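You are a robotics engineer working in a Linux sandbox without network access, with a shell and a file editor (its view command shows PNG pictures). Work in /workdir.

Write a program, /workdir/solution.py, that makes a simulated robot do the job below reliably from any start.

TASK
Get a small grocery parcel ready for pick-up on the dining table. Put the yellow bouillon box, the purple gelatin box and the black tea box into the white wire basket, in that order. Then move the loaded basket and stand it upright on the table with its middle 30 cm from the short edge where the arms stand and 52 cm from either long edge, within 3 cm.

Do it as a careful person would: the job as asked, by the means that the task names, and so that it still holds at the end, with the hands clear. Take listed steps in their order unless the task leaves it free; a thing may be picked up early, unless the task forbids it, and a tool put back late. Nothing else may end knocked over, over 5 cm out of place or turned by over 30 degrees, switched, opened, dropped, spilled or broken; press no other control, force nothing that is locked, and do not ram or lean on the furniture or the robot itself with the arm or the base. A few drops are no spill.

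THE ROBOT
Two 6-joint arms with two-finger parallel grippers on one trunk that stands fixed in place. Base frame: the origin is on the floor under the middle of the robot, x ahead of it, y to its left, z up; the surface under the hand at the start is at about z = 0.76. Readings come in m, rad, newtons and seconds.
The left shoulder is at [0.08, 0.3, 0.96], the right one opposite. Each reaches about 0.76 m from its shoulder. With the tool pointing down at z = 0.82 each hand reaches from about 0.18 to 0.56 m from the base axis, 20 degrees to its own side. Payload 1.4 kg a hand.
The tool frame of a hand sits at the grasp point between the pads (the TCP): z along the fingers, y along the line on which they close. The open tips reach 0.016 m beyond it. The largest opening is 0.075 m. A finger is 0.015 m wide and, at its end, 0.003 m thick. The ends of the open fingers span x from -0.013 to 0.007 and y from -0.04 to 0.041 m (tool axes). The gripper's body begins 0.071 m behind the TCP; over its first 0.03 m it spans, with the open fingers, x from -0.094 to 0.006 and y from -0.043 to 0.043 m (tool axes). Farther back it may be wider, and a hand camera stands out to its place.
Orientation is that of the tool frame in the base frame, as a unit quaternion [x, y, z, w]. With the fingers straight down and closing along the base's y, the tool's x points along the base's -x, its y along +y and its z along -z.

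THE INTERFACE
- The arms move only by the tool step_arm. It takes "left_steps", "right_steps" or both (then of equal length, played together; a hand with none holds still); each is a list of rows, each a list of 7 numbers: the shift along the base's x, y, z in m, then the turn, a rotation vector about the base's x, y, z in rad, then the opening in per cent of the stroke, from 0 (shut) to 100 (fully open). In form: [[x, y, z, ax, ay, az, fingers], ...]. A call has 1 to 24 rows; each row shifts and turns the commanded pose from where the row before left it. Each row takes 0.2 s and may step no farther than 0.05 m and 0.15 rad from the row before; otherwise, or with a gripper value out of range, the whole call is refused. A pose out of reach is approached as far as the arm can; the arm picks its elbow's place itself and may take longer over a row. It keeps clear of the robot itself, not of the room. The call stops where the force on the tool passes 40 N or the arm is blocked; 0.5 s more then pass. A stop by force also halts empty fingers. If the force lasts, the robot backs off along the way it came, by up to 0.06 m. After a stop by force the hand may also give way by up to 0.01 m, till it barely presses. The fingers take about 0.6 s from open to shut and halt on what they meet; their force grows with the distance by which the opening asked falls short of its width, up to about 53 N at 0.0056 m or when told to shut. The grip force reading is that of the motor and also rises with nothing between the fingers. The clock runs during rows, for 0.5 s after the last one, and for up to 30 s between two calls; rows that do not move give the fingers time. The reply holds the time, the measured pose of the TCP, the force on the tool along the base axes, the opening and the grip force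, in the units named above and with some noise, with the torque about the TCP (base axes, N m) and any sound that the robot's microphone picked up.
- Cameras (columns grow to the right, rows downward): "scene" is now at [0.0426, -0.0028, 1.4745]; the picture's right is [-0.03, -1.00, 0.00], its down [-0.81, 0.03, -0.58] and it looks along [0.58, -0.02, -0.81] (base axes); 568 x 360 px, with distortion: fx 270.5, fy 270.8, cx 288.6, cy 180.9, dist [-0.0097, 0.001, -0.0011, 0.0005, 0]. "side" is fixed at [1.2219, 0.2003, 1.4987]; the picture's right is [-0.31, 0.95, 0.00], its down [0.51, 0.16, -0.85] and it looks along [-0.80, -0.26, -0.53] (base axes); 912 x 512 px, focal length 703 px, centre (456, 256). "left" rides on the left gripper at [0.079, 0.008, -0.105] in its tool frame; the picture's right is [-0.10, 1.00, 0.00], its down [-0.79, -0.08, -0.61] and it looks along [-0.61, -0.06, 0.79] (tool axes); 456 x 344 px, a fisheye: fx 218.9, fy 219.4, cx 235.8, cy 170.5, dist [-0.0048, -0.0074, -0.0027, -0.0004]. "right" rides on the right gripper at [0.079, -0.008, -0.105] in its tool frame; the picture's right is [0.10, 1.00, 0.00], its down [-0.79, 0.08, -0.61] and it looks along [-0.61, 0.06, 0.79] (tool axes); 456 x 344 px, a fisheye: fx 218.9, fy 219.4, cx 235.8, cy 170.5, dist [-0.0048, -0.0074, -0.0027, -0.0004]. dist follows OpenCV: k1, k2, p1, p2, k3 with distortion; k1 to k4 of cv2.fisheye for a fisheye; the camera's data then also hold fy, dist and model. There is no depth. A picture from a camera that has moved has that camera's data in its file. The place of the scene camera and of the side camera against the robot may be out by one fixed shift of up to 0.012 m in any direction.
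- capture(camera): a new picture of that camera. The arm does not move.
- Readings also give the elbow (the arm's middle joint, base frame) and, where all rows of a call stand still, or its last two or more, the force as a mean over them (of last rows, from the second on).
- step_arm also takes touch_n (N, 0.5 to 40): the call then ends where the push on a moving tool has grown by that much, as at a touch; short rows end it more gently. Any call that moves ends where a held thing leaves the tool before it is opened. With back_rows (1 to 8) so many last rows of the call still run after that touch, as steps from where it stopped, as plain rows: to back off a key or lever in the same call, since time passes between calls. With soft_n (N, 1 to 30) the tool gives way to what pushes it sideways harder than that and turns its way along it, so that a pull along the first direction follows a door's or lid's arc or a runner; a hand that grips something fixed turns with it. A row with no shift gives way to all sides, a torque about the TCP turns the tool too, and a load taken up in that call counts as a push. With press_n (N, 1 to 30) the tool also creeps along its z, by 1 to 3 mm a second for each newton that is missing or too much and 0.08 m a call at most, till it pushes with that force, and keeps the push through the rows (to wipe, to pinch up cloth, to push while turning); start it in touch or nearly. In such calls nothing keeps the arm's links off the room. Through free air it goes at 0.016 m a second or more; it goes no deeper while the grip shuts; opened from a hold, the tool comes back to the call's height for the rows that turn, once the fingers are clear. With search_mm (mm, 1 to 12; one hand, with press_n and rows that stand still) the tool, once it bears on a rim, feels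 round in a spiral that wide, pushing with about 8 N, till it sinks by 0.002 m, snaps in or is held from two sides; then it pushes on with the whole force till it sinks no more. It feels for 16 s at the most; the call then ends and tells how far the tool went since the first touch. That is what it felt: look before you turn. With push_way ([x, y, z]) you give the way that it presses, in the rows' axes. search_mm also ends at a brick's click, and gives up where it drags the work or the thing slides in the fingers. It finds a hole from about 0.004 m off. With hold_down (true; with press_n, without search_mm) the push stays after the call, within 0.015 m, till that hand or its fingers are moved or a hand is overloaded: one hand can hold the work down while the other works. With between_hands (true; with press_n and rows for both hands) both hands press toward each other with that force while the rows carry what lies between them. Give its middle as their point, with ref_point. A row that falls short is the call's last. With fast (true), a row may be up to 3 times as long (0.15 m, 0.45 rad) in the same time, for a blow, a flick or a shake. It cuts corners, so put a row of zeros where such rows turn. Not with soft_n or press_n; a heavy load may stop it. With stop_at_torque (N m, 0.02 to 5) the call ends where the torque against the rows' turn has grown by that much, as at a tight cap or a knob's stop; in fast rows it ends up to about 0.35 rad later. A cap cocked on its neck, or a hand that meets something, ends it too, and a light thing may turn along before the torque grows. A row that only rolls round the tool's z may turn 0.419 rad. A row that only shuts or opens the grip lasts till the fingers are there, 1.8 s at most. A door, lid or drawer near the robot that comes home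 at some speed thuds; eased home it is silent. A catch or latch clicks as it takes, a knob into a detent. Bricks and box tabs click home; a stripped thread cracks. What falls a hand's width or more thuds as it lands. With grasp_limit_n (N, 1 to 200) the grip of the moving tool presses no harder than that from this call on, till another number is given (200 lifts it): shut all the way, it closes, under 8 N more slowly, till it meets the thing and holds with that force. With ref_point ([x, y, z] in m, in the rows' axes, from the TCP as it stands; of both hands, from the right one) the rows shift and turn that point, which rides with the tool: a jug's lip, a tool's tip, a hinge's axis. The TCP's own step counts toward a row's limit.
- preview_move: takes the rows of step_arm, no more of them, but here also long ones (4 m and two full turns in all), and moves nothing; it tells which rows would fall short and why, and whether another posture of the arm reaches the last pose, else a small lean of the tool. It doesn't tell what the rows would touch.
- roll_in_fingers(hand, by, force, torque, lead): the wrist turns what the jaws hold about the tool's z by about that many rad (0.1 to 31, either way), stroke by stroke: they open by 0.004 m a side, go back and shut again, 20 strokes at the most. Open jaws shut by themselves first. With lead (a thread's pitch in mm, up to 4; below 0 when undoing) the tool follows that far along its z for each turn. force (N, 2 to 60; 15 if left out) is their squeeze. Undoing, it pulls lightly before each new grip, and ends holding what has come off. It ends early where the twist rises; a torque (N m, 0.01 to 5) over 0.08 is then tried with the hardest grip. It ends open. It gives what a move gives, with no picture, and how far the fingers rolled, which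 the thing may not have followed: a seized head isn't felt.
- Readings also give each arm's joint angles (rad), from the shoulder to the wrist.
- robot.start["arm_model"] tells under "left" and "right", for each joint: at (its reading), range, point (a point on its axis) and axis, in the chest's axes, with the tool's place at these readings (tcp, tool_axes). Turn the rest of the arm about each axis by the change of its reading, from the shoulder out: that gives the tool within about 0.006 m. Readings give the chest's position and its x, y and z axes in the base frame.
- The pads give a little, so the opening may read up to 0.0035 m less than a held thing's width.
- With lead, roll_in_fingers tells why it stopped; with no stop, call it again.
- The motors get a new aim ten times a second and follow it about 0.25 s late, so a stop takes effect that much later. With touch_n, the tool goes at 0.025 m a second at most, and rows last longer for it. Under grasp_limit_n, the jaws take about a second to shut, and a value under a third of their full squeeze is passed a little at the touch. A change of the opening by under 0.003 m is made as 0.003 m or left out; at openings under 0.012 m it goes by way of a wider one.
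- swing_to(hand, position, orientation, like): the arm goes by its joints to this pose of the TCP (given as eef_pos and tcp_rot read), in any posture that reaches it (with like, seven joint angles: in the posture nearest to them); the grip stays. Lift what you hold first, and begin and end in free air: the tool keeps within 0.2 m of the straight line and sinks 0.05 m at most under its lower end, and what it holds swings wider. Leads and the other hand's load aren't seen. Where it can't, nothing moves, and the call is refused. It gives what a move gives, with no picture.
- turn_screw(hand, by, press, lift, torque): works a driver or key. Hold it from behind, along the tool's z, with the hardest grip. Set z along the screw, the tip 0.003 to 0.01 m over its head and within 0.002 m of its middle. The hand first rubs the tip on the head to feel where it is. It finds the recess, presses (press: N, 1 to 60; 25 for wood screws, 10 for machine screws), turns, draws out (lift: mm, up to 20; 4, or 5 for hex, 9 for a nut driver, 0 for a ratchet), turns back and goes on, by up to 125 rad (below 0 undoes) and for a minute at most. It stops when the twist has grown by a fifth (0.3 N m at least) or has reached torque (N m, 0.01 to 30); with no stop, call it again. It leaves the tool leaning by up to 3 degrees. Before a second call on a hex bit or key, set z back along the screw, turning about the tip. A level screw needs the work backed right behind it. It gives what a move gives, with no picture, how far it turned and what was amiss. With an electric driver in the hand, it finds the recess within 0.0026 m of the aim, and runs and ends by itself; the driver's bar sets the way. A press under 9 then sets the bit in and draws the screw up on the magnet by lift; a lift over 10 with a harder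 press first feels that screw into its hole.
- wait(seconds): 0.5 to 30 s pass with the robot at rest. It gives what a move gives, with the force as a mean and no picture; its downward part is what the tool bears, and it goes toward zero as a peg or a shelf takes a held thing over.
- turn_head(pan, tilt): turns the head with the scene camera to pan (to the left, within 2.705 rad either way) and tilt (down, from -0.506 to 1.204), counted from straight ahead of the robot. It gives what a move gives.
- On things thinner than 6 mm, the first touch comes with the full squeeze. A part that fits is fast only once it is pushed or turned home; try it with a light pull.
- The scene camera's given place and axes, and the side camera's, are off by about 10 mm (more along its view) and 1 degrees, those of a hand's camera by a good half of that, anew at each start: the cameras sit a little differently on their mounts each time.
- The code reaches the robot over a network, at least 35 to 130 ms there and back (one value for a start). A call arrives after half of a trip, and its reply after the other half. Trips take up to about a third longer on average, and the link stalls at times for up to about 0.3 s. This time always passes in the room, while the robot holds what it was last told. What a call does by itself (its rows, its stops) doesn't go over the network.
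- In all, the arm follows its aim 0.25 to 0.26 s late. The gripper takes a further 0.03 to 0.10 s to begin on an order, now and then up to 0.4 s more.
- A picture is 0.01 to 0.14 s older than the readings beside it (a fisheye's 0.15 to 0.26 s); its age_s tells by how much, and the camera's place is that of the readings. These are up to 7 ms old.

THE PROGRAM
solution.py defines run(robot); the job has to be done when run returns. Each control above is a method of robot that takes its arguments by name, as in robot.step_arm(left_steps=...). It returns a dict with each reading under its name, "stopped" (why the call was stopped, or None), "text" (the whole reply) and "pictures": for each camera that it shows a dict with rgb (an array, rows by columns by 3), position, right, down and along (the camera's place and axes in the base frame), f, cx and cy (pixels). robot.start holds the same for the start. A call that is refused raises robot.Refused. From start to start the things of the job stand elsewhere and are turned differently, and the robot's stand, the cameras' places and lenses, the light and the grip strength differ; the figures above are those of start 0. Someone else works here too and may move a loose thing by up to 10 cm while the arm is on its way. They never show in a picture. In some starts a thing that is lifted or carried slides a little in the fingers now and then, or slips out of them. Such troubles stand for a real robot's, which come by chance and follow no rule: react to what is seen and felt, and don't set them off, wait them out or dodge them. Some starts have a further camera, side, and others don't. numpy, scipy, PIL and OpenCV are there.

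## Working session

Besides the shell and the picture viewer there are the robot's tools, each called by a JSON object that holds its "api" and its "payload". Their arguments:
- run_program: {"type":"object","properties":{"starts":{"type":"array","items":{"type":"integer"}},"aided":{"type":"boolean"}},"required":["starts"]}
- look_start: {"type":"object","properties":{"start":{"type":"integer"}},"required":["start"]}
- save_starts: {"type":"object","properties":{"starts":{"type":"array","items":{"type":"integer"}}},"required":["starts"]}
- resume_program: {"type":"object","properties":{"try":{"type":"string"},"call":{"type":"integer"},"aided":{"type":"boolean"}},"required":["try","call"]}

Start 0 reads:
time_s: 0.0
left_eef_pos: [0.3054, 0.3009, 0.8931]
left_tcp_rot: [-0.001, 1.0, -0.005, 0.0]
left_wrist_force: [0.2, -0.3, -0.5]
left_wrist_torque: [-0.02, 0.01, -0.03]
left_finger_gap: 0.075
left_grip_force: 0.2
left_joint angles: [-0.009, 0.126, 0.0, 2.044, 0.972, 1.562, -0.005]
left_elbow: [0.113, 0.2999, 1.2223]
right_eef_pos: [0.4013, -0.3027, 0.8899]
right_tcp_rot: [0.0, 1.0, -0.003, 0.007]
right_wrist_force: [0.3, -0.6, -0.1]
right_wrist_torque: [-0.04, 0.02, -0.02]
right_finger_gap: 0.075
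right_grip_force: 0.1
right_joint angles: [-0.003, 0.466, 0.0, 1.607, 1.056, 1.578, -0.003]
right_elbow: [0.198, -0.3009, 1.1959]
chest position: [-0.0001, -0.0001, 0.9601]
chest axes: [[1.0, 0.0, 0.0], [0.0, 1.0, 0.0], [0.0, 0.0, 1.0]]
head pan, tilt: [-0.031, 0.948]
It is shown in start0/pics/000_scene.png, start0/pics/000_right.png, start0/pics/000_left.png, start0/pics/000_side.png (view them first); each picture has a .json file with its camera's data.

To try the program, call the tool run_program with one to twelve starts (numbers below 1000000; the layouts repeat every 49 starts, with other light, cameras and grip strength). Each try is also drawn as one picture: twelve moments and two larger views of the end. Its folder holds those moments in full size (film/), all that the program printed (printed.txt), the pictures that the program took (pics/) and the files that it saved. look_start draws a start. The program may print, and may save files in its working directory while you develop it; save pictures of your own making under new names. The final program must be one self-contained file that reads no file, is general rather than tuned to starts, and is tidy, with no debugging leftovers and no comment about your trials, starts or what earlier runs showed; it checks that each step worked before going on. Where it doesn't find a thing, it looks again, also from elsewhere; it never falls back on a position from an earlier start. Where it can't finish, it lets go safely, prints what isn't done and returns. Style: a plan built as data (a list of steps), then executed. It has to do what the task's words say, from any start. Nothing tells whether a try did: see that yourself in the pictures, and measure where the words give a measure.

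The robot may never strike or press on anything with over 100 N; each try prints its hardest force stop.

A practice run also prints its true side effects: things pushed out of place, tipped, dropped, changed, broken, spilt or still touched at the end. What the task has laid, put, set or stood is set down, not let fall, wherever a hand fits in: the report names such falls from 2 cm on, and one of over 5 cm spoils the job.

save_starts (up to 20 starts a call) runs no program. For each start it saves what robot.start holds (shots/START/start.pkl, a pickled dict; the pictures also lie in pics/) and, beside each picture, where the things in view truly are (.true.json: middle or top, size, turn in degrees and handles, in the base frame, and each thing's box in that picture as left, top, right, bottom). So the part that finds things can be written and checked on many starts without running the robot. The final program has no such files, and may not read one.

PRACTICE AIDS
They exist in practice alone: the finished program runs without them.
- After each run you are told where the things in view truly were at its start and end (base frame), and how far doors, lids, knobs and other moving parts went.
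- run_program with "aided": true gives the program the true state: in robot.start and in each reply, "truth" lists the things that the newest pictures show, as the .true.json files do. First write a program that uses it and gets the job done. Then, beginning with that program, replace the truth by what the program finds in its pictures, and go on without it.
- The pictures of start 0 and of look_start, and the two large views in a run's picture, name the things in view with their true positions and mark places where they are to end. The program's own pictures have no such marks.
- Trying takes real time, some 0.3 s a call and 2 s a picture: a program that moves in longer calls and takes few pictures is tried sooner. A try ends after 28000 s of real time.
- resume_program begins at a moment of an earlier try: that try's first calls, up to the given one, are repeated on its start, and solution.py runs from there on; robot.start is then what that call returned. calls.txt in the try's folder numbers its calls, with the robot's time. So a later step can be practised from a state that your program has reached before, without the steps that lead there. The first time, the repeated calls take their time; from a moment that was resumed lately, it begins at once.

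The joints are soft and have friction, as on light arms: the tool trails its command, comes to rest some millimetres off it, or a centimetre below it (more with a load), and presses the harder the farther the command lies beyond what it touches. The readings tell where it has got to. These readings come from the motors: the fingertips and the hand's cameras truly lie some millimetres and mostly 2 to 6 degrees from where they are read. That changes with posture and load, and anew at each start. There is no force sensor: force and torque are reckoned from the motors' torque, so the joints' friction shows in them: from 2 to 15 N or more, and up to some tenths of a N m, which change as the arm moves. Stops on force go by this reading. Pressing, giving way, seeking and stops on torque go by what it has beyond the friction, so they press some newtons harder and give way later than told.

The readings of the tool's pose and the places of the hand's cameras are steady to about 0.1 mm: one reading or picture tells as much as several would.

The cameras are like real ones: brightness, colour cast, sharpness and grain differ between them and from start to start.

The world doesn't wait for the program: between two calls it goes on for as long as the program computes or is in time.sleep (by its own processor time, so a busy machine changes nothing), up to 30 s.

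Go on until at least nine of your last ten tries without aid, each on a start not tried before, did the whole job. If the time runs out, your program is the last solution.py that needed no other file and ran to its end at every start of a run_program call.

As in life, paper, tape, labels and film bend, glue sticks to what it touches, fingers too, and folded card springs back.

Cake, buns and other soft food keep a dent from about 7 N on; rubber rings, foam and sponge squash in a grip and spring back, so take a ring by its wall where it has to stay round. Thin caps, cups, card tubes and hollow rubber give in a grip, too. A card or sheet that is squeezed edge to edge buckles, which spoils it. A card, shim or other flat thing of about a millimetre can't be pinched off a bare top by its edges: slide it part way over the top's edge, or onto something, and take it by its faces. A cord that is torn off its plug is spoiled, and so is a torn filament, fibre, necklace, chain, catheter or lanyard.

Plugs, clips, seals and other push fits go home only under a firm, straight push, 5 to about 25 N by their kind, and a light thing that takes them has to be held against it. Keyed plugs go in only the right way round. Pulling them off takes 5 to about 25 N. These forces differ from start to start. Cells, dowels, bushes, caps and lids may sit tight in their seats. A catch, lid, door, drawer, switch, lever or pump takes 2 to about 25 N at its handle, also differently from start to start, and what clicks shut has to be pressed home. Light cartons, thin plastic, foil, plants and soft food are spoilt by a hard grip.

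```bash
cd /workdir; ls -laR . | head -60; nproc; python3 -c "import sys,numpy,scipy,cv2,PIL;print(sys.version,numpy.__version__,scipy.__version__,cv2.__version__,PIL.__version__)"; for f in start0/pics/*.json; do echo $f; cat $f; echo; done
```

```text
.:
total 16
drwxr-xr-x  4 agent agent 4096 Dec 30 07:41 .
drwxr-xr-x 22 root  root  4096 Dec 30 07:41 ..
drwxr-xr-x  2 agent agent 4096 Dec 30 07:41 pics
drwxr-xr-x  3 agent agent 4096 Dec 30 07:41 start0

./pics:
total 8
drwxr-xr-x 2 agent agent 4096 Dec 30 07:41 .
drwxr-xr-x 4 agent agent 4096 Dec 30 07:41 ..

./start0:
total 12
drwxr-xr-x 3 agent agent 4096 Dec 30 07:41 .
drwxr-xr-x 4 agent agent 4096 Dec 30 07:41 ..
drwxr-xr-x 2 agent agent 4096 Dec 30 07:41 pics

./start0/pics:
total 1660
drwxr-xr-x 2 agent agent   4096 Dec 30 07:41 .
drwxr-xr-x 3 agent agent   4096 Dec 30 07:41 ..
-rw-r--r-- 1 agent agent    279 Jan  1  1970 000_left.json
-rw-r--r-- 1 agent agent 236894 Jan  1  1970 000_left.png
-rw-r--r-- 1 agent agent    275 Jan  1  1970 000_right.json
-rw-r--r-- 1 agent agent 249645 Jan  1  1970 000_right.png
-rw-r--r-- 1 agent agent    277 Jan  1  1970 000_scene.json
-rw-r--r-- 1 agent agent 329680 Jan  1  1970 000_scene.png
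-rw-r--r-- 1 agent agent    197 Jan  1  1970 000_side.json
-rw-r--r-- 1 agent agent 855389 Jan  1  1970 000_side.png
2
3.13.15 (main, Aug  5 2026, 12:25:43) [GCC 15.3.0] 2.3.5 1.16.1 4.12.0 12.3.0
start0/pics/000_left.json
{"position": [0.2261, 0.3098, 0.9967], "right": [0.0963, 0.9953, -0.0095], "down": [0.7871, -0.0703, 0.6127], "along": [0.6092, -0.0665, -0.7902], "f": 218.9, "cx": 235.8, "cy": 170.5, "fy": 219.4, "dist": [-0.0048, -0.0074, -0.0027, -0.0004], "model": "fisheye", "age_s": 0.208}
start0/pics/000_right.json
{"position": [0.3209, -0.3104, 0.994], "right": [-0.096, 0.9953, -0.0077], "down": [0.7787, 0.0799, 0.6223], "along": [0.62, 0.0538, -0.7827], "f": 218.9, "cx": 235.8, "cy": 170.5, "fy": 219.4, "dist": [-0.0048, -0.0074, -0.0027, -0.0004], "model": "fisheye", "age_s": 0.215}
start0/pics/000_scene.json
{"position": [0.0426, -0.0028, 1.4745], "right": [-0.0316, -0.9995, 0.0], "down": [-0.8116, 0.0256, -0.5837], "along": [0.5834, -0.0184, -0.812], "f": 270.5, "cx": 288.6, "cy": 180.9, "fy": 270.8, "dist": [-0.0097, 0.001, -0.0011, 0.0005, 0], "model": "radial", "age_s": 0.018}
start0/pics/000_side.json
{"position": [1.2219, 0.2003, 1.4987], "right": [-0.3084, 0.9513, 0.0], "down": [0.5069, 0.1643, -0.8462], "along": [-0.8049, -0.261, -0.5329], "f": 703.4, "cx": 456.0, "cy": 256.0, "age_s": 0.025}
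```

View /workdir/start0/pics/000_scene.png

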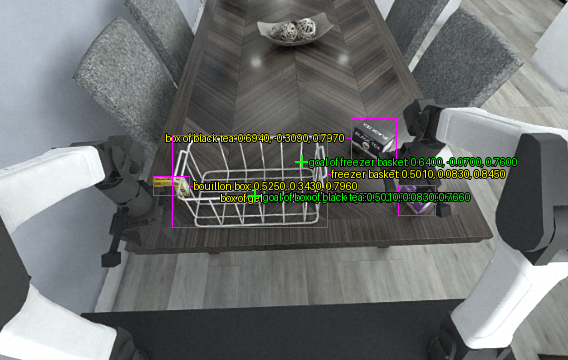

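View /workdir/start0/pics/000_side.png

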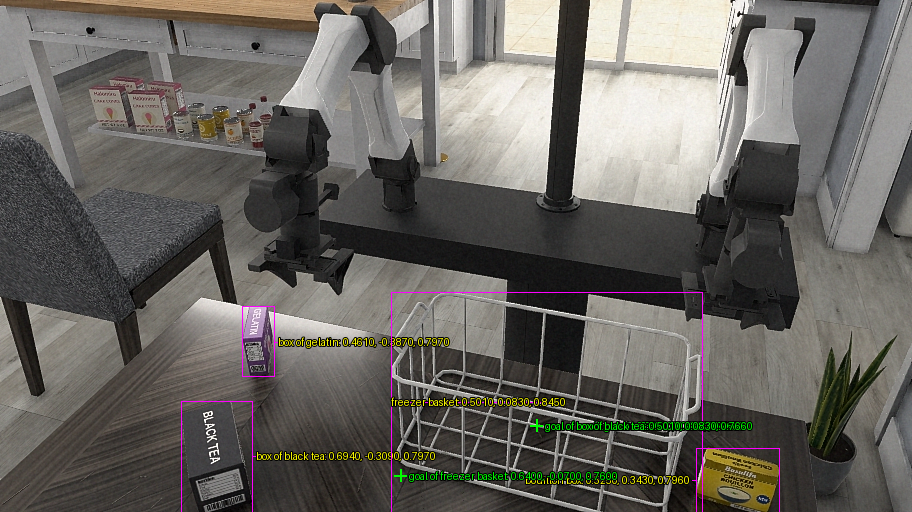

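View /workdir/start0/pics/000_left.png

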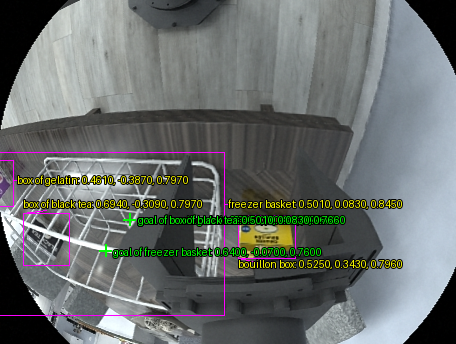

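View /workdir/start0/pics/000_right.png

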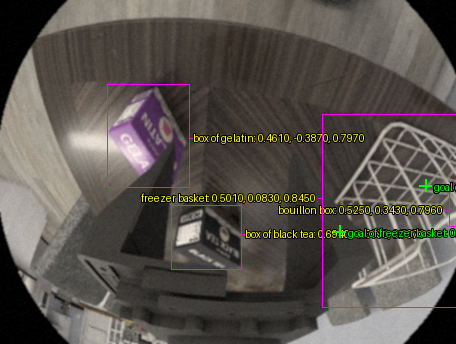

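{"api": "save_starts", "payload": {"starts": [0,1,2,3,4,5,6,7,8,9,10,11,12,13,14,15,16,17,18,19]}}

```text
shots/0: start.pkl, pics/000_scene.true.json, pics/000_right.true.json, pics/000_left.true.json, pics/000_side.true.json
shots/1: start.pkl, pics/000_scene.true.json, pics/000_right.true.json, pics/000_left.true.json, pics/000_side.true.json
shots/2: start.pkl, pics/000_scene.true.json, pics/000_right.true.json, pics/000_left.true.json, pics/000_side.true.json
shots/3: start.pkl, pics/000_scene.true.json, pics/000_right.true.json, pics/000_left.true.json, pics/000_side.true.json
shots/4: start.pkl, pics/000_scene.true.json, pics/000_right.true.json, pics/000_left.true.json, pics/000_side.true.json
shots/5: start.pkl, pics/000_scene.true.json, pics/000_right.true.json, pics/000_left.true.json, pics/000_side.true.json
shots/6: start.pkl, pics/000_scene.true.json, pics/000_right.true.json, pics/000_left.true.json, pics/000_side.true.json
shots/7: start.pkl, pics/000_scene.true.json, pics/000_right.true.json, pics/000_left.true.json, pics/000_side.true.json
shots/8: start.pkl, pics/000_scene.true.json, pics/000_right.true.json, pics/000_left.true.json, pics/000_side.true.json
shots/9: start.pkl, pics/000_scene.true.json, pics/000_right.true.json, pics/000_left.true.json, pics/000_side.true.json
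shots/10: start.pkl, pics/000_scene.true.json, pics/000_right.true.json, pics/000_left.true.json, pics/000_side.true.json
shots/11: start.pkl, pics/000_scene.true.json, pics/000_right.true.json, pics/000_left.true.json, pics/000_side.true.json
shots/12: start.pkl, pics/000_scene.true.json, pics/000_right.true.json, pics/000_left.true.json, pics/000_side.true.json
shots/13: start.pkl, pics/000_scene.true.json, pics/000_right.true.json, pics/000_left.true.json, pics/000_side.true.json
shots/14: start.pkl, pics/000_scene.true.json, pics/000_right.true.json, pics/000_left.true.json, pics/000_side.true.json
shots/15: start.pkl, pics/000_scene.true.json, pics/000_right.true.json, pics/000_left.true.json, pics/000_side.true.json
shots/16: start.pkl, pics/000_scene.true.json, pics/000_right.true.json, pics/000_left.true.json, pics/000_side.true.json
shots/17: start.pkl, pics/000_scene.true.json, pics/000_right.true.json, pics/000_left.true.json, pics/000_side.true.json
shots/18: start.pkl, pics/000_scene.true.json, pics/000_right.true.json, pics/000_left.true.json, pics/000_side.true.json
shots/19: start.pkl, pics/000_scene.true.json, pics/000_right.true.json, pics/000_left.true.json, pics/000_side.true.json
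```

```bash
cd /workdir; ls -R shots | head -40; cat shots/0/pics/*.true.json | head -150
```

```text
shots:
0
1
10
11
12
13
14
15
16
17
18
19
2
3
4
5
6
7
8
9

shots/0:
pics
start.pkl

shots/0/pics:
000_left.json
000_left.png
000_left.true.json
000_right.json
000_right.png
000_right.true.json
000_scene.json
000_scene.png
000_scene.true.json
000_side.json
000_side.png
000_side.true.json

{"time_s": 0.0, "things": [{"name": "bouillon box", "centre": [0.525, 0.343, 0.796], "size": [0.088, 0.024, 0.072], "yaw": -93.0, "tilt": 0, "foot_top_z": [0.76, 0.832], "box": [238, 215, 295, 258]}, {"name": "chest basket", "top": [0.501, 0.083, 0.766], "size": [0.18, 0.34], "yaw": 0.0}, {"name": "box of gelatin", "centre": [0.461, -0.387, 0.797], "size": [0.085, 0.03, 0.075], "yaw": 25.0, "tilt": 0, "foot_top_z": [0.76, 0.835], "box": [-6, 160, 13, 206]}, {"name": "box of black tea", "centre": [0.694, -0.309, 0.797], "size": [0.12, 0.065, 0.075], "yaw": 40.0, "tilt": 0, "foot_top_z": [0.76, 0.835], "box": [23, 213, 69, 265]}, {"name": "freezer basket", "centre": [0.501, 0.083, 0.845], "size": [0.206, 0.392, 0.17], "yaw": 0.0, "tilt": 0, "foot_top_z": [0.76, 0.93], "box": [-1, 152, 224, 315]}, {"name": "dining table", "top": [1.36, -0.07, 0.76], "size": [0.94, 1.94], "yaw": -90.0}]}{"time_s": 0.0, "things": [{"name": "bouillon box", "centre": [0.525, 0.343, 0.796], "size": [0.088, 0.024, 0.072], "yaw": -93.0, "tilt": 0, "foot_top_z": [0.76, 0.832], "box": [449, 189, 475, 226]}, {"name": "chest basket", "top": [0.501, 0.083, 0.766], "size": [0.18, 0.34], "yaw": 0.0}, {"name": "box of gelatin", "centre": [0.461, -0.387, 0.797], "size": [0.085, 0.03, 0.075], "yaw": 25.0, "tilt": 0, "foot_top_z": [0.76, 0.835], "box": [107, 84, 189, 187]}, {"name": "box of black tea", "centre": [0.694, -0.309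, 0.797], "size": [0.12, 0.065, 0.075], "yaw": 40.0, "tilt": 0, "foot_top_z": [0.76, 0.835], "box": [171, 205, 241, 269]}, {"name": "freezer basket", "centre": [0.501, 0.083, 0.845], "size": [0.206, 0.392, 0.17], "yaw": 0.0, "tilt": 0, "foot_top_z": [0.76, 0.93], "box": [322, 114, 476, 307]}, {"name": "dining table", "top": [1.36, -0.07, 0.76], "size": [0.94, 1.94], "yaw": -90.0}]}{"time_s": 0.0, "things": [{"name": "bouillon box", "centre": [0.525, 0.343, 0.796], "size": [0.088, 0.024, 0.072], "yaw": -93.0, "tilt": 0, "foot_top_z": [0.76, 0.832], "box": [153, 176, 189, 195]}, {"name": "chest basket", "top": [0.501, 0.083, 0.766], "size": [0.18, 0.34], "yaw": 0.0}, {"name": "box of gelatin", "centre": [0.461, -0.387, 0.797], "size": [0.085, 0.03, 0.075], "yaw": 25.0, "tilt": 0, "foot_top_z": [0.76, 0.835], "box": [398, 185, 435, 215]}, {"name": "box of black tea", "centre": [0.694, -0.309, 0.797], "size": [0.12, 0.065, 0.075], "yaw": 40.0, "tilt": 0, "foot_top_z": [0.76, 0.835], "box": [351, 118, 396, 160]}, {"name": "freezer basket", "centre": [0.501, 0.083, 0.845], "size": [0.206, 0.392, 0.17], "yaw": 0.0, "tilt": 0, "foot_top_z": [0.76, 0.93], "box": [172, 135, 327, 227]}, {"name": "dining table", "top": [1.36, -0.07, 0.76], "size": [0.94, 1.94], "yaw": -90.0}]}{"time_s": 0.0, "things": [{"name": "bouillon box", "centre": [0.525, 0.343, 0.796], "size": [0.088, 0.024, 0.072], "yaw": -93.0, "tilt": 0, "foot_top_z": [0.76, 0.832], "box": [696, 448, 779, 512]}, {"name": "chest basket", "top": [0.501, 0.083, 0.766], "size": [0.18, 0.34], "yaw": 0.0}, {"name": "box of gelatin", "centre": [0.461, -0.387, 0.797], "size": [0.085, 0.03, 0.075], "yaw": 25.0, "tilt": 0, "foot_top_z": [0.76, 0.835], "box": [242, 306, 274, 376]}, {"name": "box of black tea", "centre": [0.694, -0.309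, 0.797], "size": [0.12, 0.065, 0.075], "yaw": 40.0, "tilt": 0, "foot_top_z": [0.76, 0.835], "box": [181, 401, 252, 512]}, {"name": "freezer basket", "centre": [0.501, 0.083, 0.845], "size": [0.206, 0.392, 0.17], "yaw": 0.0, "tilt": 0, "foot_top_z": [0.76, 0.93], "box": [391, 292, 702, 512]}, {"name": "dining table", "top": [1.36, -0.07, 0.76], "size": [0.94, 1.94], "yaw": -90.0}]}
```

{"api": "save_starts", "payload": {"starts": [20,21,22,23,24,25,26,27,28,29,30,31,32,33,34]}}

```text
shots/20: start.pkl, pics/000_scene.true.json, pics/000_right.true.json, pics/000_left.true.json, pics/000_side.true.json
shots/21: start.pkl, pics/000_scene.true.json, pics/000_right.true.json, pics/000_left.true.json, pics/000_side.true.json
shots/22: start.pkl, pics/000_scene.true.json, pics/000_right.true.json, pics/000_left.true.json, pics/000_side.true.json
shots/23: start.pkl, pics/000_scene.true.json, pics/000_right.true.json, pics/000_left.true.json, pics/000_side.true.json
shots/24: start.pkl, pics/000_scene.true.json, pics/000_right.true.json, pics/000_left.true.json, pics/000_side.true.json
shots/25: start.pkl, pics/000_scene.true.json, pics/000_right.true.json, pics/000_left.true.json, pics/000_side.true.json
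shots/26: start.pkl, pics/000_scene.true.json, pics/000_right.true.json, pics/000_left.true.json, pics/000_side.true.json
shots/27: start.pkl, pics/000_scene.true.json, pics/000_right.true.json, pics/000_left.true.json, pics/000_side.true.json
shots/28: start.pkl, pics/000_scene.true.json, pics/000_right.true.json, pics/000_left.true.json, pics/000_side.true.json
shots/29: start.pkl, pics/000_scene.true.json, pics/000_right.true.json, pics/000_left.true.json, pics/000_side.true.json
shots/30: start.pkl, pics/000_scene.true.json, pics/000_right.true.json, pics/000_left.true.json, pics/000_side.true.json
shots/31: start.pkl, pics/000_scene.true.json, pics/000_right.true.json, pics/000_left.true.json, pics/000_side.true.json
shots/32: start.pkl, pics/000_scene.true.json, pics/000_right.true.json, pics/000_left.true.json, pics/000_side.true.json
shots/33: start.pkl, pics/000_scene.true.json, pics/000_right.true.json, pics/000_left.true.json, pics/000_side.true.json
shots/34: start.pkl, pics/000_scene.true.json, pics/000_right.true.json, pics/000_left.true.json, pics/000_side.true.json
```

```bash
cd /workdir; cat > summ.py <<'E'
import json,glob,pickle,os,numpy as np
for s in sorted(int(x) for x in os.listdir('shots')):
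    T={}
    for f in glob.glob(f'shots/{s}/pics/*.true.json'):
        for t in json.load(open(f))['things']: T[t['name']]=t
    st=pickle.load(open(f'shots/{s}/start.pkl','rb'))
    out=f'{s:2d} '
    for n in ['bouillon box','box of gelatin','box of black tea','freezer basket','dining table']:
        t=T.get(n)
        if t: out+=f"| {n[-7:]} {(t.get('centre') or t.get('top'))} {t['yaw']:.0f} "
        else: out+=f'| {n} NONE '
    print(out, [k for k in T if k not in ['bouillon box','box of gelatin','box of black tea','freezer basket','dining table','chest basket']])
print({n:t['size'] for n,t in T.items()})
E
python3 summ.py; python3 -c "
import pickle
st=pickle.load(open('/workdir/shots/0/start.pkl','rb'))
for k,v in st.items():
    if k=='pictures': print({c:{a:(b if a!='rgb' else b.shape) for a,b in p.items()} for c,p in v.items()})
    else: print(k,repr(v))
"
```

```text
 0 | lon box [0.525, 0.343, 0.796] -93 | gelatin [0.461, -0.387, 0.797] 25 | ack tea [0.694, -0.309, 0.797] 40 |  basket [0.501, 0.083, 0.845] 0 | g table [1.36, -0.07, 0.76] -90  []
 1 | lon box [0.468, 0.423, 0.796] -146 | gelatin [0.412, -0.31, 0.797] 66 | ack tea [0.54, -0.327, 0.797] 51 |  basket [0.501, 0.132, 0.845] 0 | g table [1.36, 0.03, 0.76] -90  []
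 2 | lon box [0.381, 0.35, 0.796] 30 | gelatin [0.509, -0.238, 0.797] 110 | ack tea [0.643, -0.256, 0.797] 167 |  basket [0.497, 0.03, 0.845] 0 | g table [1.36, -0.07, 0.76] -90  []
 3 | lon box [0.406, 0.417, 0.796] -144 | gelatin [0.452, -0.301, 0.797] -69 | ack tea [0.592, -0.327, 0.797] -50 |  basket [0.47, 0.025, 0.845] 0 | g table [1.36, -0.02, 0.76] -90  []
 4 | lon box [0.477, 0.267, 0.796] 145 | gelatin [0.498, -0.414, 0.797] 168 | ack tea [0.625, -0.432, 0.797] -47 |  basket [0.564, -0.133, 0.845] 0 | g table [1.41, -0.02, 0.76] -90  []
 5 | lon box [0.45, 0.224, 0.796] 83 | gelatin [0.487, -0.295, 0.797] -81 | ack tea [0.707, -0.341, 0.797] 132 |  basket [0.516, -0.031, 0.845] 0 | dining table NONE  []
 6 | lon box [0.554, 0.115, 0.796] 60 | gelatin [0.501, -0.472, 0.797] 161 | ack tea [0.678, -0.378, 0.797] 105 |  basket [0.515, -0.207, 0.845] 0 | g table [1.41, -0.02, 0.76] -90  []
 7 | lon box [0.569, 0.4, 0.796] 124 | gelatin [0.524, -0.358, 0.797] 30 | ack tea [0.737, -0.205, 0.797] -107 |  basket [0.482, -0.047, 0.845] 0 | dining table NONE  []
 8 | lon box [0.53, 0.434, 0.796] -112 | gelatin [0.342, -0.237, 0.797] -111 | ack tea [0.518, -0.358, 0.797] -127 |  basket [0.565, 0.047, 0.845] 0 | g table [1.31, -0.02, 0.76] -90  []
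 9 | lon box [0.437, 0.442, 0.796] -158 | gelatin [0.574, -0.163, 0.797] -88 | ack tea [0.708, -0.039, 0.797] 112 |  basket [0.5, 0.127, 0.845] 0 | dining table NONE  []
10 | lon box [0.532, 0.319, 0.796] -107 | gelatin [0.413, -0.373, 0.797] -56 | ack tea [0.676, -0.283, 0.797] 178 |  basket [0.472, 0.038, 0.845] 0 | g table [1.36, -0.02, 0.76] -90  []
11 | lon box [0.456, 0.417, 0.796] 148 | gelatin [0.446, -0.378, 0.797] -103 | ack tea [0.6, -0.26, 0.797] 71 |  basket [0.586, 0.142, 0.845] 0 | g table [1.36, 0.03, 0.76] -90  []
12 | lon box [0.757, 0.31, 0.796] -24 | gelatin [0.329, -0.241, 0.797] -136 | ack tea [0.535, -0.271, 0.797] 1 |  basket [0.555, 0.101, 0.845] -45 | g table [1.089, -0.693, 0.76] -135  []
13 | lon box [0.483, 0.328, 0.796] -58 | gelatin [0.512, -0.374, 0.797] -130 | ack tea [0.653, -0.372, 0.797] 102 |  basket [0.48, 0.043, 0.845] 0 | g table [1.41, 0.03, 0.76] -90  []
14 | lon box [0.52, 0.107, 0.796] -171 | gelatin [0.399, -0.46, 0.797] 96 | ack tea [0.682, -0.421, 0.797] -96 |  basket [0.426, -0.169, 0.845] 0 | dining table NONE  []
15 | lon box [0.491, 0.373, 0.796] -152 | gelatin [0.43, -0.073, 0.797] -120 | ack tea [0.602, -0.235, 0.797] 48 |  basket [0.584, 0.089, 0.845] 0 | g table [1.36, -0.02, 0.76] -90  []
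16 | lon box [0.509, 0.226, 0.796] -137 | gelatin [0.472, -0.428, 0.797] -57 | ack tea [0.625, -0.321, 0.797] 173 |  basket [0.451, -0.036, 0.845] 0 | g table [1.31, 0.03, 0.76] -90  []
17 | lon box [0.417, 0.268, 0.796] -104 | gelatin [0.414, -0.398, 0.797] -113 | ack tea [0.544, -0.421, 0.797] 106 |  basket [0.486, 0.013, 0.845] 0 | g table [1.36, -0.02, 0.76] -90  []
18 | lon box [0.536, 0.225, 0.796] 95 | gelatin [0.519, -0.422, 0.797] 76 | ack tea [0.69, -0.488, 0.797] -167 |  basket [0.608, -0.029, 0.845] 0 | g table [1.41, -0.02, 0.76] -90  []
19 | lon box [0.434, 0.459, 0.796] 72 | gelatin [0.43, -0.285, 0.797] 140 | ack tea [0.492, -0.175, 0.797] -172 |  basket [0.404, 0.101, 0.845] 0 | g table [1.31, -0.02, 0.76] -90  []
20 | lon box [0.373, 0.215, 0.796] 140 | gelatin [0.428, -0.435, 0.797] 98 | ack tea [0.632, -0.45, 0.797] -1 |  basket [0.483, -0.035, 0.845] 0 | dining table NONE  []
21 | lon box [0.436, 0.37, 0.796] -178 | gelatin [0.465, -0.437, 0.797] 37 | ack tea [0.588, -0.33, 0.797] -117 |  basket [0.577, -0.035, 0.845] 0 | dining table NONE  []
22 | lon box [0.567, 0.07, 0.796] 24 | gelatin [0.463, -0.533, 0.797] 4 | ack tea [0.711, -0.522, 0.797] 13 |  basket [0.521, -0.213, 0.845] 0 | dining table NONE  []
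23 | lon box [0.537, 0.392, 0.796] 95 | gelatin [0.441, -0.396, 0.797] -47 | ack tea [0.672, -0.315, 0.797] 29 |  basket [0.523, -0.006, 0.845] 0 | dining table NONE  []
24 | lon box [0.42, 0.222, 0.796] 17 | gelatin [0.47, -0.464, 0.797] 108 | ack tea [0.676, -0.32, 0.797] -125 |  basket [0.431, -0.184, 0.845] 0 | dining table NONE  []
25 | lon box [0.446, 0.211, 0.796] 80 | gelatin [0.404, -0.451, 0.797] 29 | ack tea [0.677, -0.246, 0.797] 20 |  basket [0.444, -0.049, 0.845] 0 | dining table NONE  []
26 | lon box [0.502, 0.337, 0.796] 121 | gelatin [0.521, -0.323, 0.797] -157 | ack tea [0.677, -0.322, 0.797] 73 |  basket [0.467, -0.017, 0.845] 0 | dining table NONE  []
27 | lon box [0.476, 0.339, 0.796] 74 | gelatin [0.539, -0.378, 0.797] -128 | ack tea [0.719, -0.282, 0.797] -20 |  basket [0.534, -0.018, 0.845] 0 | dining table NONE  []
28 | lon box [0.526, 0.423, 0.796] -98 | gelatin [0.447, -0.237, 0.797] 104 | ack tea [0.611, -0.307, 0.797] -175 |  basket [0.463, 0.024, 0.845] 0 | g table [1.41, 0.03, 0.76] -90  []
29 | lon box [0.598, 0.437, 0.796] -80 | gelatin [0.523, -0.273, 0.797] 94 | ack tea [0.752, -0.326, 0.797] -177 |  basket [0.502, 0.058, 0.845] 0 | dining table NONE  []
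30 | lon box [0.373, 0.338, 0.796] 141 | gelatin [0.345, -0.292, 0.797] 83 | ack tea [0.483, -0.366, 0.797] 108 |  basket [0.509, -0.013, 0.845] 0 | g table [1.31, -0.02, 0.76] -90  []
31 | lon box [0.578, 0.349, 0.796] 156 | gelatin [0.435, -0.15, 0.797] 97 | ack tea [0.679, -0.276, 0.797] 122 |  basket [0.54, 0.106, 0.845] 0 | dining table NONE  []
32 | lon box [0.404, 0.292, 0.796] 50 | gelatin [0.466, -0.132, 0.797] -95 | ack tea [0.523, -0.392, 0.797] 125 |  basket [0.601, 0.001, 0.845] 0 | dining table NONE  []
33 | lon box [0.392, 0.149, 0.796] 102 | gelatin [0.499, -0.423, 0.797] 118 | ack tea [0.698, -0.409, 0.797] -160 |  basket [0.472, -0.114, 0.845] 0 | g table [1.36, 0.03, 0.76] -90  []
34 | lon box [0.587, 0.365, 0.796] 101 | gelatin [0.448, -0.21, 0.797] 31 | ack tea [0.628, -0.361, 0.797] 160 |  basket [0.575, 0.056, 0.845] 0 | g table [1.36, -0.07, 0.76] -90  []
{'bouillon box': [0.088, 0.024, 0.072], 'chest basket': [0.18, 0.34], 'box of gelatin': [0.085, 0.03, 0.075], 'box of black tea': [0.12, 0.065, 0.075], 'freezer basket': [0.206, 0.392, 0.17], 'dining table': [0.94, 1.94]}
stopped None
text 'time_s: 0.0\nleft_eef_pos: [0.3054, 0.3009, 0.8931]\nleft_tcp_rot: [-0.001, 1.0, -0.005, 0.0]\nleft_wrist_force: [0.2, -0.3, -0.5]\nleft_wrist_torque: [-0.02, 0.01, -0.03]\nleft_finger_gap: 0.075\nleft_grip_force: 0.2\nleft_joint angles: [-0.009, 0.126, 0.0, 2.044, 0.972, 1.562, -0.005]\nleft_elbow: [0.113, 0.2999, 1.2223]\nright_eef_pos: [0.4013, -0.3027, 0.8899]\nright_tcp_rot: [0.0, 1.0, -0.003, 0.007]\nright_wrist_force: [0.3, -0.6, -0.1]\nright_wrist_torque: [-0.04, 0.02, -0.02]\nright_finger_gap: 0.075\nright_grip_force: 0.1\nright_joint angles: [-0.003, 0.466, 0.0, 1.607, 1.056, 1.578, -0.003]\nright_elbow: [0.198, -0.3009, 1.1959]\nchest position: [-0.0001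, -0.0001, 0.9601]\nchest axes: [[1.0, 0.0, 0.0], [0.0, 1.0, 0.0], [0.0, 0.0, 1.0]]\nhead pan, tilt: [-0.031, 0.948]'
time_s 0.0
left_eef_pos [0.3054, 0.3009, 0.8931]
left_tcp_rot [-0.001, 1.0, -0.005, 0.0]
left_wrist_force [0.2, -0.3, -0.5]
left_wrist_torque [-0.02, 0.01, -0.03]
left_finger_gap 0.075
left_grip_force 0.2
left_joint angles [-0.009, 0.126, 0.0, 2.044, 0.972, 1.562, -0.005]
left_elbow [0.113, 0.2999, 1.2223]
right_eef_pos [0.4013, -0.3027, 0.8899]
right_tcp_rot [0.0, 1.0, -0.003, 0.007]
right_wrist_force [0.3, -0.6, -0.1]
right_wrist_torque [-0.04, 0.02, -0.02]
right_finger_gap 0.075
right_grip_force 0.1
right_joint angles [-0.003, 0.466, 0.0, 1.607, 1.056, 1.578, -0.003]
right_elbow [0.198, -0.3009, 1.1959]
chest position [-0.0001, -0.0001, 0.9601]
chest axes [[1.0, 0.0, 0.0], [0.0, 1.0, 0.0], [0.0, 0.0, 1.0]]
head pan, tilt [-0.031, 0.948]
{'scene': {'position': array([ 0.0426, -0.0028,  1.4745]), 'right': array([-0.0316, -0.9995,  0.    ]), 'down': array([-0.8116,  0.0256, -0.5837]), 'along': array([ 0.5834, -0.0184, -0.812 ]), 'f': 270.5, 'cx': 288.6, 'cy': 180.9, 'fy': 270.8, 'dist': array([-0.0097,  0.001 , -0.0011,  0.0005,  0.    ]), 'model': 'radial', 'age_s': 0.018, 'rgb': (360, 568, 3)}, 'right': {'position': array([ 0.3209, -0.3104,  0.994 ]), 'right': array([-0.096 ,  0.9953, -0.0077]), 'down': array([0.7787, 0.0799, 0.6223]), 'along': array([ 0.62  ,  0.0538, -0.7827]), 'f': 218.9, 'cx': 235.8, 'cy': 170.5, 'fy': 219.4, 'dist': array([-0.0048, -0.0074, -0.0027, -0.0004]), 'model': 'fisheye', 'age_s': 0.215, 'rgb': (344, 456, 3)}, 'left': {'position': array([0.2261, 0.3098, 0.9967]), 'right': array([ 0.0963,  0.9953, -0.0095]), 'down': array([ 0.7871, -0.0703,  0.6127]), 'along': array([ 0.6092, -0.0665, -0.7902]), 'f': 218.9, 'cx': 235.8, 'cy':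 170.5, 'fy': 219.4, 'dist': array([-0.0048, -0.0074, -0.0027, -0.0004]), 'model': 'fisheye', 'age_s': 0.208, 'rgb': (344, 456, 3)}, 'side': {'position': array([1.2219, 0.2003, 1.4987]), 'right': array([-0.3084,  0.9513,  0.    ]), 'down': array([ 0.5069,  0.1643, -0.8462]), 'along': array([-0.8049, -0.261 , -0.5329]), 'f': 703.4, 'cx': 456.0, 'cy': 256.0, 'age_s': 0.025, 'rgb': (512, 912, 3)}}
arm_model {'left': {'at': [-0.00855, 0.12654, 0.0, 2.04361, 0.97162, 1.56137, -0.00611], 'range': [[-2.58309, 3.01942], [-1.53589, 2.05949], [0.0, 0.0], [0.03491, 3.05433], [-1.53589, 1.53589], [0.03491, 3.10669], [-2.05949, 2.05949]], 'point': [[0.06, 0.3, -0.0409], [0.08, 0.3001, 0.0], [0.08, 0.3001, 0.0], [0.1133, 0.3004, 0.2619], [0.3494, 0.3024, 0.1733], [0.3889, 0.3028, 0.0992], [0.3494, 0.3021, 0.064]], 'axis': [[0.0, 0.0, -1.0], [-0.0085, 1.0, 0.0], [0.0, 0.0, 0.0], [-0.0085, 1.0, 0.0], [-0.0085, 1.0, 0.0], [1.0, 0.0085, -0.0001], [0.0001, 0.0094, 1.0]], 'slides': [False, False, False, False, False, False, False], 'tcp': [0.3054, 0.3008, -0.067], 'tool_axes': [[-1.0, -0.0024, 0.0001], [-0.0024, 1.0, -0.0094], [-0.0001, -0.0094, -1.0]]}, 'right': {'at': [-0.00419, 0.46513, 0.0, 1.6071, 1.05558, 1.57708, -0.00401], 'range': [[-2.58309, 3.01942], [-1.53589, 2.05949], [0.0, 0.0], [0.03491, 3.05433], [-1.53589, 1.53589], [0.03491, 3.10669], [-2.05949, 2.05949]], 'point': [[0.06, -0.3, -0.0409], [0.08, -0.3001, 0.0], [0.08, -0.3001, 0.0], [0.1984, -0.3006, 0.2359], [0.4421, -0.3016, 0.1708], [0.4826, -0.3018, 0.0973], [0.4436, -0.3018, 0.0615]], 'axis': [[0.0, 0.0, 1.0], [0.0042, 1.0, 0.0], [0.0, 0.0, 0.0], [0.0042, 1.0, 0.0], [0.0042, 1.0, 0.0], [-0.9999, 0.0042, -0.0137], [0.0137, -0.0063, -0.9999]], 'slides': [False, False, False, False, False, False, False], 'tcp': [0.4014,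 -0.3026, -0.0701], 'tool_axes': [[-0.9999, 0.0002, -0.0137], [0.0003, 1.0, -0.0063], [0.0137, -0.0063, -0.9999]]}}
```

{"api": "save_starts", "payload": {"starts": [35,36,37,38,39,40,41,42,43,44,45,46,47,48,61,110]}}

```text
shots/35: start.pkl, pics/000_scene.true.json, pics/000_right.true.json, pics/000_left.true.json, pics/000_side.true.json
shots/36: start.pkl, pics/000_scene.true.json, pics/000_right.true.json, pics/000_left.true.json, pics/000_side.true.json
shots/37: start.pkl, pics/000_scene.true.json, pics/000_right.true.json, pics/000_left.true.json, pics/000_side.true.json
start 38: the simulator could not run this start; take another
shots/39: start.pkl, pics/000_scene.true.json, pics/000_right.true.json, pics/000_left.true.json, pics/000_side.true.json
shots/40: start.pkl, pics/000_scene.true.json, pics/000_right.true.json, pics/000_left.true.json, pics/000_side.true.json
shots/41: start.pkl, pics/000_scene.true.json, pics/000_right.true.json, pics/000_left.true.json, pics/000_side.true.json
shots/42: start.pkl, pics/000_scene.true.json, pics/000_right.true.json, pics/000_left.true.json, pics/000_side.true.json
shots/43: start.pkl, pics/000_scene.true.json, pics/000_right.true.json, pics/000_left.true.json, pics/000_side.true.json
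start 44: the simulator could not run this start; take another
shots/45: start.pkl, pics/000_scene.true.json, pics/000_right.true.json, pics/000_left.true.json, pics/000_side.true.json
shots/46: start.pkl, pics/000_scene.true.json, pics/000_right.true.json, pics/000_left.true.json, pics/000_side.true.json
shots/47: start.pkl, pics/000_scene.true.json, pics/000_right.true.json, pics/000_left.true.json, pics/000_side.true.json
shots/48: start.pkl, pics/000_scene.true.json, pics/000_right.true.json, pics/000_left.true.json, pics/000_side.true.json
shots/61: start.pkl, pics/000_scene.true.json, pics/000_right.true.json, pics/000_left.true.json, pics/000_side.true.json
shots/110: start.pkl, pics/000_scene.true.json, pics/000_right.true.json, pics/000_left.true.json, pics/000_side.true.json
```

```bash
cd /workdir; python3 summ.py | tail -18; ls shots/*/pics/000_side.png | wc -l; cat > mont.py <<'E'
import sys,pickle,numpy as np,cv2
cam=sys.argv[1]; out=sys.argv[2]; cols=int(sys.argv[3]); ss=[int(x) for x in sys.argv[4:]]
ims=[]
for s in ss:
    st=pickle.load(open(f'shots/{s}/start.pkl','rb'))
    im=st['pictures'][cam]['rgb'][:,:,::-1].copy()
    cv2.putText(im,str(s),(5,25),0,0.9,(0,0,255),2); ims.append(im)
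h=max(i.shape[0] for i in ims); w=max(i.shape[1] for i in ims)
ims=[cv2.copyMakeBorder(i,0,h-i.shape[0],0,w-i.shape[1],0) for i in ims]
while len(ims)%cols: ims.append(ims[0]*0)
cv2.imwrite(out,np.vstack([np.hstack(ims[i:i+cols]) for i in range(0,len(ims),cols)]))
E
mkdir -p v; python3 mont.py scene v/m1.png 3 1 2 3 4 5 6 7 8 9 10 11 12
python3 - <<'E'
import pickle,os,numpy as np
for s in sorted(int(x) for x in os.listdir('/workdir/shots')):
    st=pickle.load(open(f'/workdir/shots/{s}/start.pkl','rb'))
    p=st['pictures']
    print(s,st['left_eef_pos'],st['right_eef_pos'],st['head pan, tilt'],p['scene']['position'],p['scene']['f'],p['scene']['rgb'].shape,p['left']['f'],p['left']['rgb'].shape,p['left'].get('model'),p['scene'].get('model'),'side' in p and p['side']['position'])
E
```

```text
32 | lon box [0.404, 0.292, 0.796] 50 | gelatin [0.466, -0.132, 0.797] -95 | ack tea [0.523, -0.392, 0.797] 125 |  basket [0.601, 0.001, 0.845] 0 | dining table NONE  []
33 | lon box [0.392, 0.149, 0.796] 102 | gelatin [0.499, -0.423, 0.797] 118 | ack tea [0.698, -0.409, 0.797] -160 |  basket [0.472, -0.114, 0.845] 0 | g table [1.36, 0.03, 0.76] -90  []
34 | lon box [0.587, 0.365, 0.796] 101 | gelatin [0.448, -0.21, 0.797] 31 | ack tea [0.628, -0.361, 0.797] 160 |  basket [0.575, 0.056, 0.845] 0 | g table [1.36, -0.07, 0.76] -90  []
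35 | lon box [0.41, 0.159, 0.796] -44 | gelatin [0.382, -0.458, 0.797] 62 | ack tea [0.597, -0.467, 0.797] 86 |  basket [0.507, -0.181, 0.845] 0 | dining table NONE  []
36 | lon box [0.441, 0.308, 0.796] -178 | gelatin [0.448, -0.404, 0.797] 167 | ack tea [0.626, -0.314, 0.797] 8 |  basket [0.421, -0.169, 0.845] 0 | dining table NONE  []
37 | lon box [0.409, 0.421, 0.796] 155 | gelatin [0.34, -0.253, 0.797] -9 | ack tea [0.583, -0.254, 0.797] 143 |  basket [0.434, 0.155, 0.845] 0 | g table [1.31, -0.02, 0.76] -90  []
39 | lon box [0.49, 0.334, 0.796] -106 | gelatin [0.359, -0.322, 0.797] 140 | ack tea [0.513, -0.378, 0.797] 126 |  basket [0.477, -0.029, 0.845] 0 | g table [1.31, -0.02, 0.76] -90  []
40 | lon box [0.416, 0.1, 0.796] -15 | gelatin [0.403, -0.465, 0.797] -144 | ack tea [0.545, -0.455, 0.797] 10 |  basket [0.456, -0.158, 0.845] 0 | dining table NONE  []
41 | lon box [0.485, 0.169, 0.796] 49 | gelatin [0.432, -0.488, 0.797] 7 | ack tea [0.737, -0.403, 0.797] 94 |  basket [0.579, -0.201, 0.845] 0 | dining table NONE  []
42 | lon box [0.568, 0.492, 0.796] -71 | gelatin [0.484, 0.01, 0.797] -137 | ack tea [0.605, -0.078, 0.797] -125 |  basket [0.647, 0.209, 0.845] 0 | g table [1.41, 0.03, 0.76] -90  []
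43 | lon box [0.456, 0.46, 0.796] 160 | gelatin [0.427, -0.255, 0.797] 102 | ack tea [0.578, -0.18, 0.797] 50 |  basket [0.551, 0.197, 0.845] 0 | dining table NONE  []
45 | lon box [0.482, 0.251, 0.796] -3 | gelatin [0.474, -0.453, 0.797] 94 | ack tea [0.649, -0.433, 0.797] 34 |  basket [0.468, -0.018, 0.845] 0 | g table [1.41, -0.07, 0.76] -90  []
46 | lon box [0.541, 0.144, 0.796] -142 | gelatin [0.448, -0.536, 0.797] 3 | ack tea [0.464, -0.439, 0.797] 83 |  basket [0.485, -0.15, 0.845] 0 | g table [1.36, -0.07, 0.76] -90  []
47 | lon box [0.612, 0.419, 0.796] -135 | gelatin [0.384, -0.157, 0.797] -120 | ack tea [0.611, -0.183, 0.797] -18 |  basket [0.413, 0.116, 0.845] 0 | g table [1.36, -0.02, 0.76] -90  []
48 | lon box [0.466, 0.387, 0.796] 87 | gelatin [0.46, -0.232, 0.797] 102 | ack tea [0.608, -0.149, 0.797] -162 |  basket [0.664, 0.115, 0.845] 0 | g table [1.41, -0.07, 0.76] -90  []
61 | lon box [0.757, 0.31, 0.796] -24 | gelatin [0.329, -0.241, 0.797] -136 | ack tea [0.535, -0.271, 0.797] 1 |  basket [0.555, 0.101, 0.845] -45 | g table [1.089, -0.693, 0.76] -135  []
110 | lon box [0.757, 0.31, 0.796] -24 | gelatin [0.329, -0.241, 0.797] -136 | ack tea [0.535, -0.271, 0.797] 1 |  basket [0.555, 0.101, 0.845] -45 | g table [1.089, -0.693, 0.76] -135  []
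{'bouillon box': [0.088, 0.024, 0.072], 'chest basket': [0.18, 0.34], 'box of gelatin': [0.085, 0.03, 0.075], 'box of black tea': [0.12, 0.065, 0.075], 'freezer basket': [0.206, 0.392, 0.17], 'dining table': [0.94, 1.94]}
49
0 [0.3054, 0.3009, 0.8931] [0.4013, -0.3027, 0.8899] [-0.031, 0.948] [ 0.0426 -0.0028  1.4745] 270.5 (360, 568, 3) 218.9 (344, 456, 3) fisheye radial [1.2219 0.2003 1.4987]
1 [0.3236, 0.5401, 0.8838] [0.3976, -0.2974, 0.8839] [0.021, 0.819] [0.0521 0.002  1.4865] 244.9 (360, 568, 3) 218.9 (344, 456, 3) fisheye radial [0.9031 0.3459 1.7765]Traceback (most recent call last):
  File "<stdin>", line 5, in <module>
KeyError: 'head pan, tilt'
```

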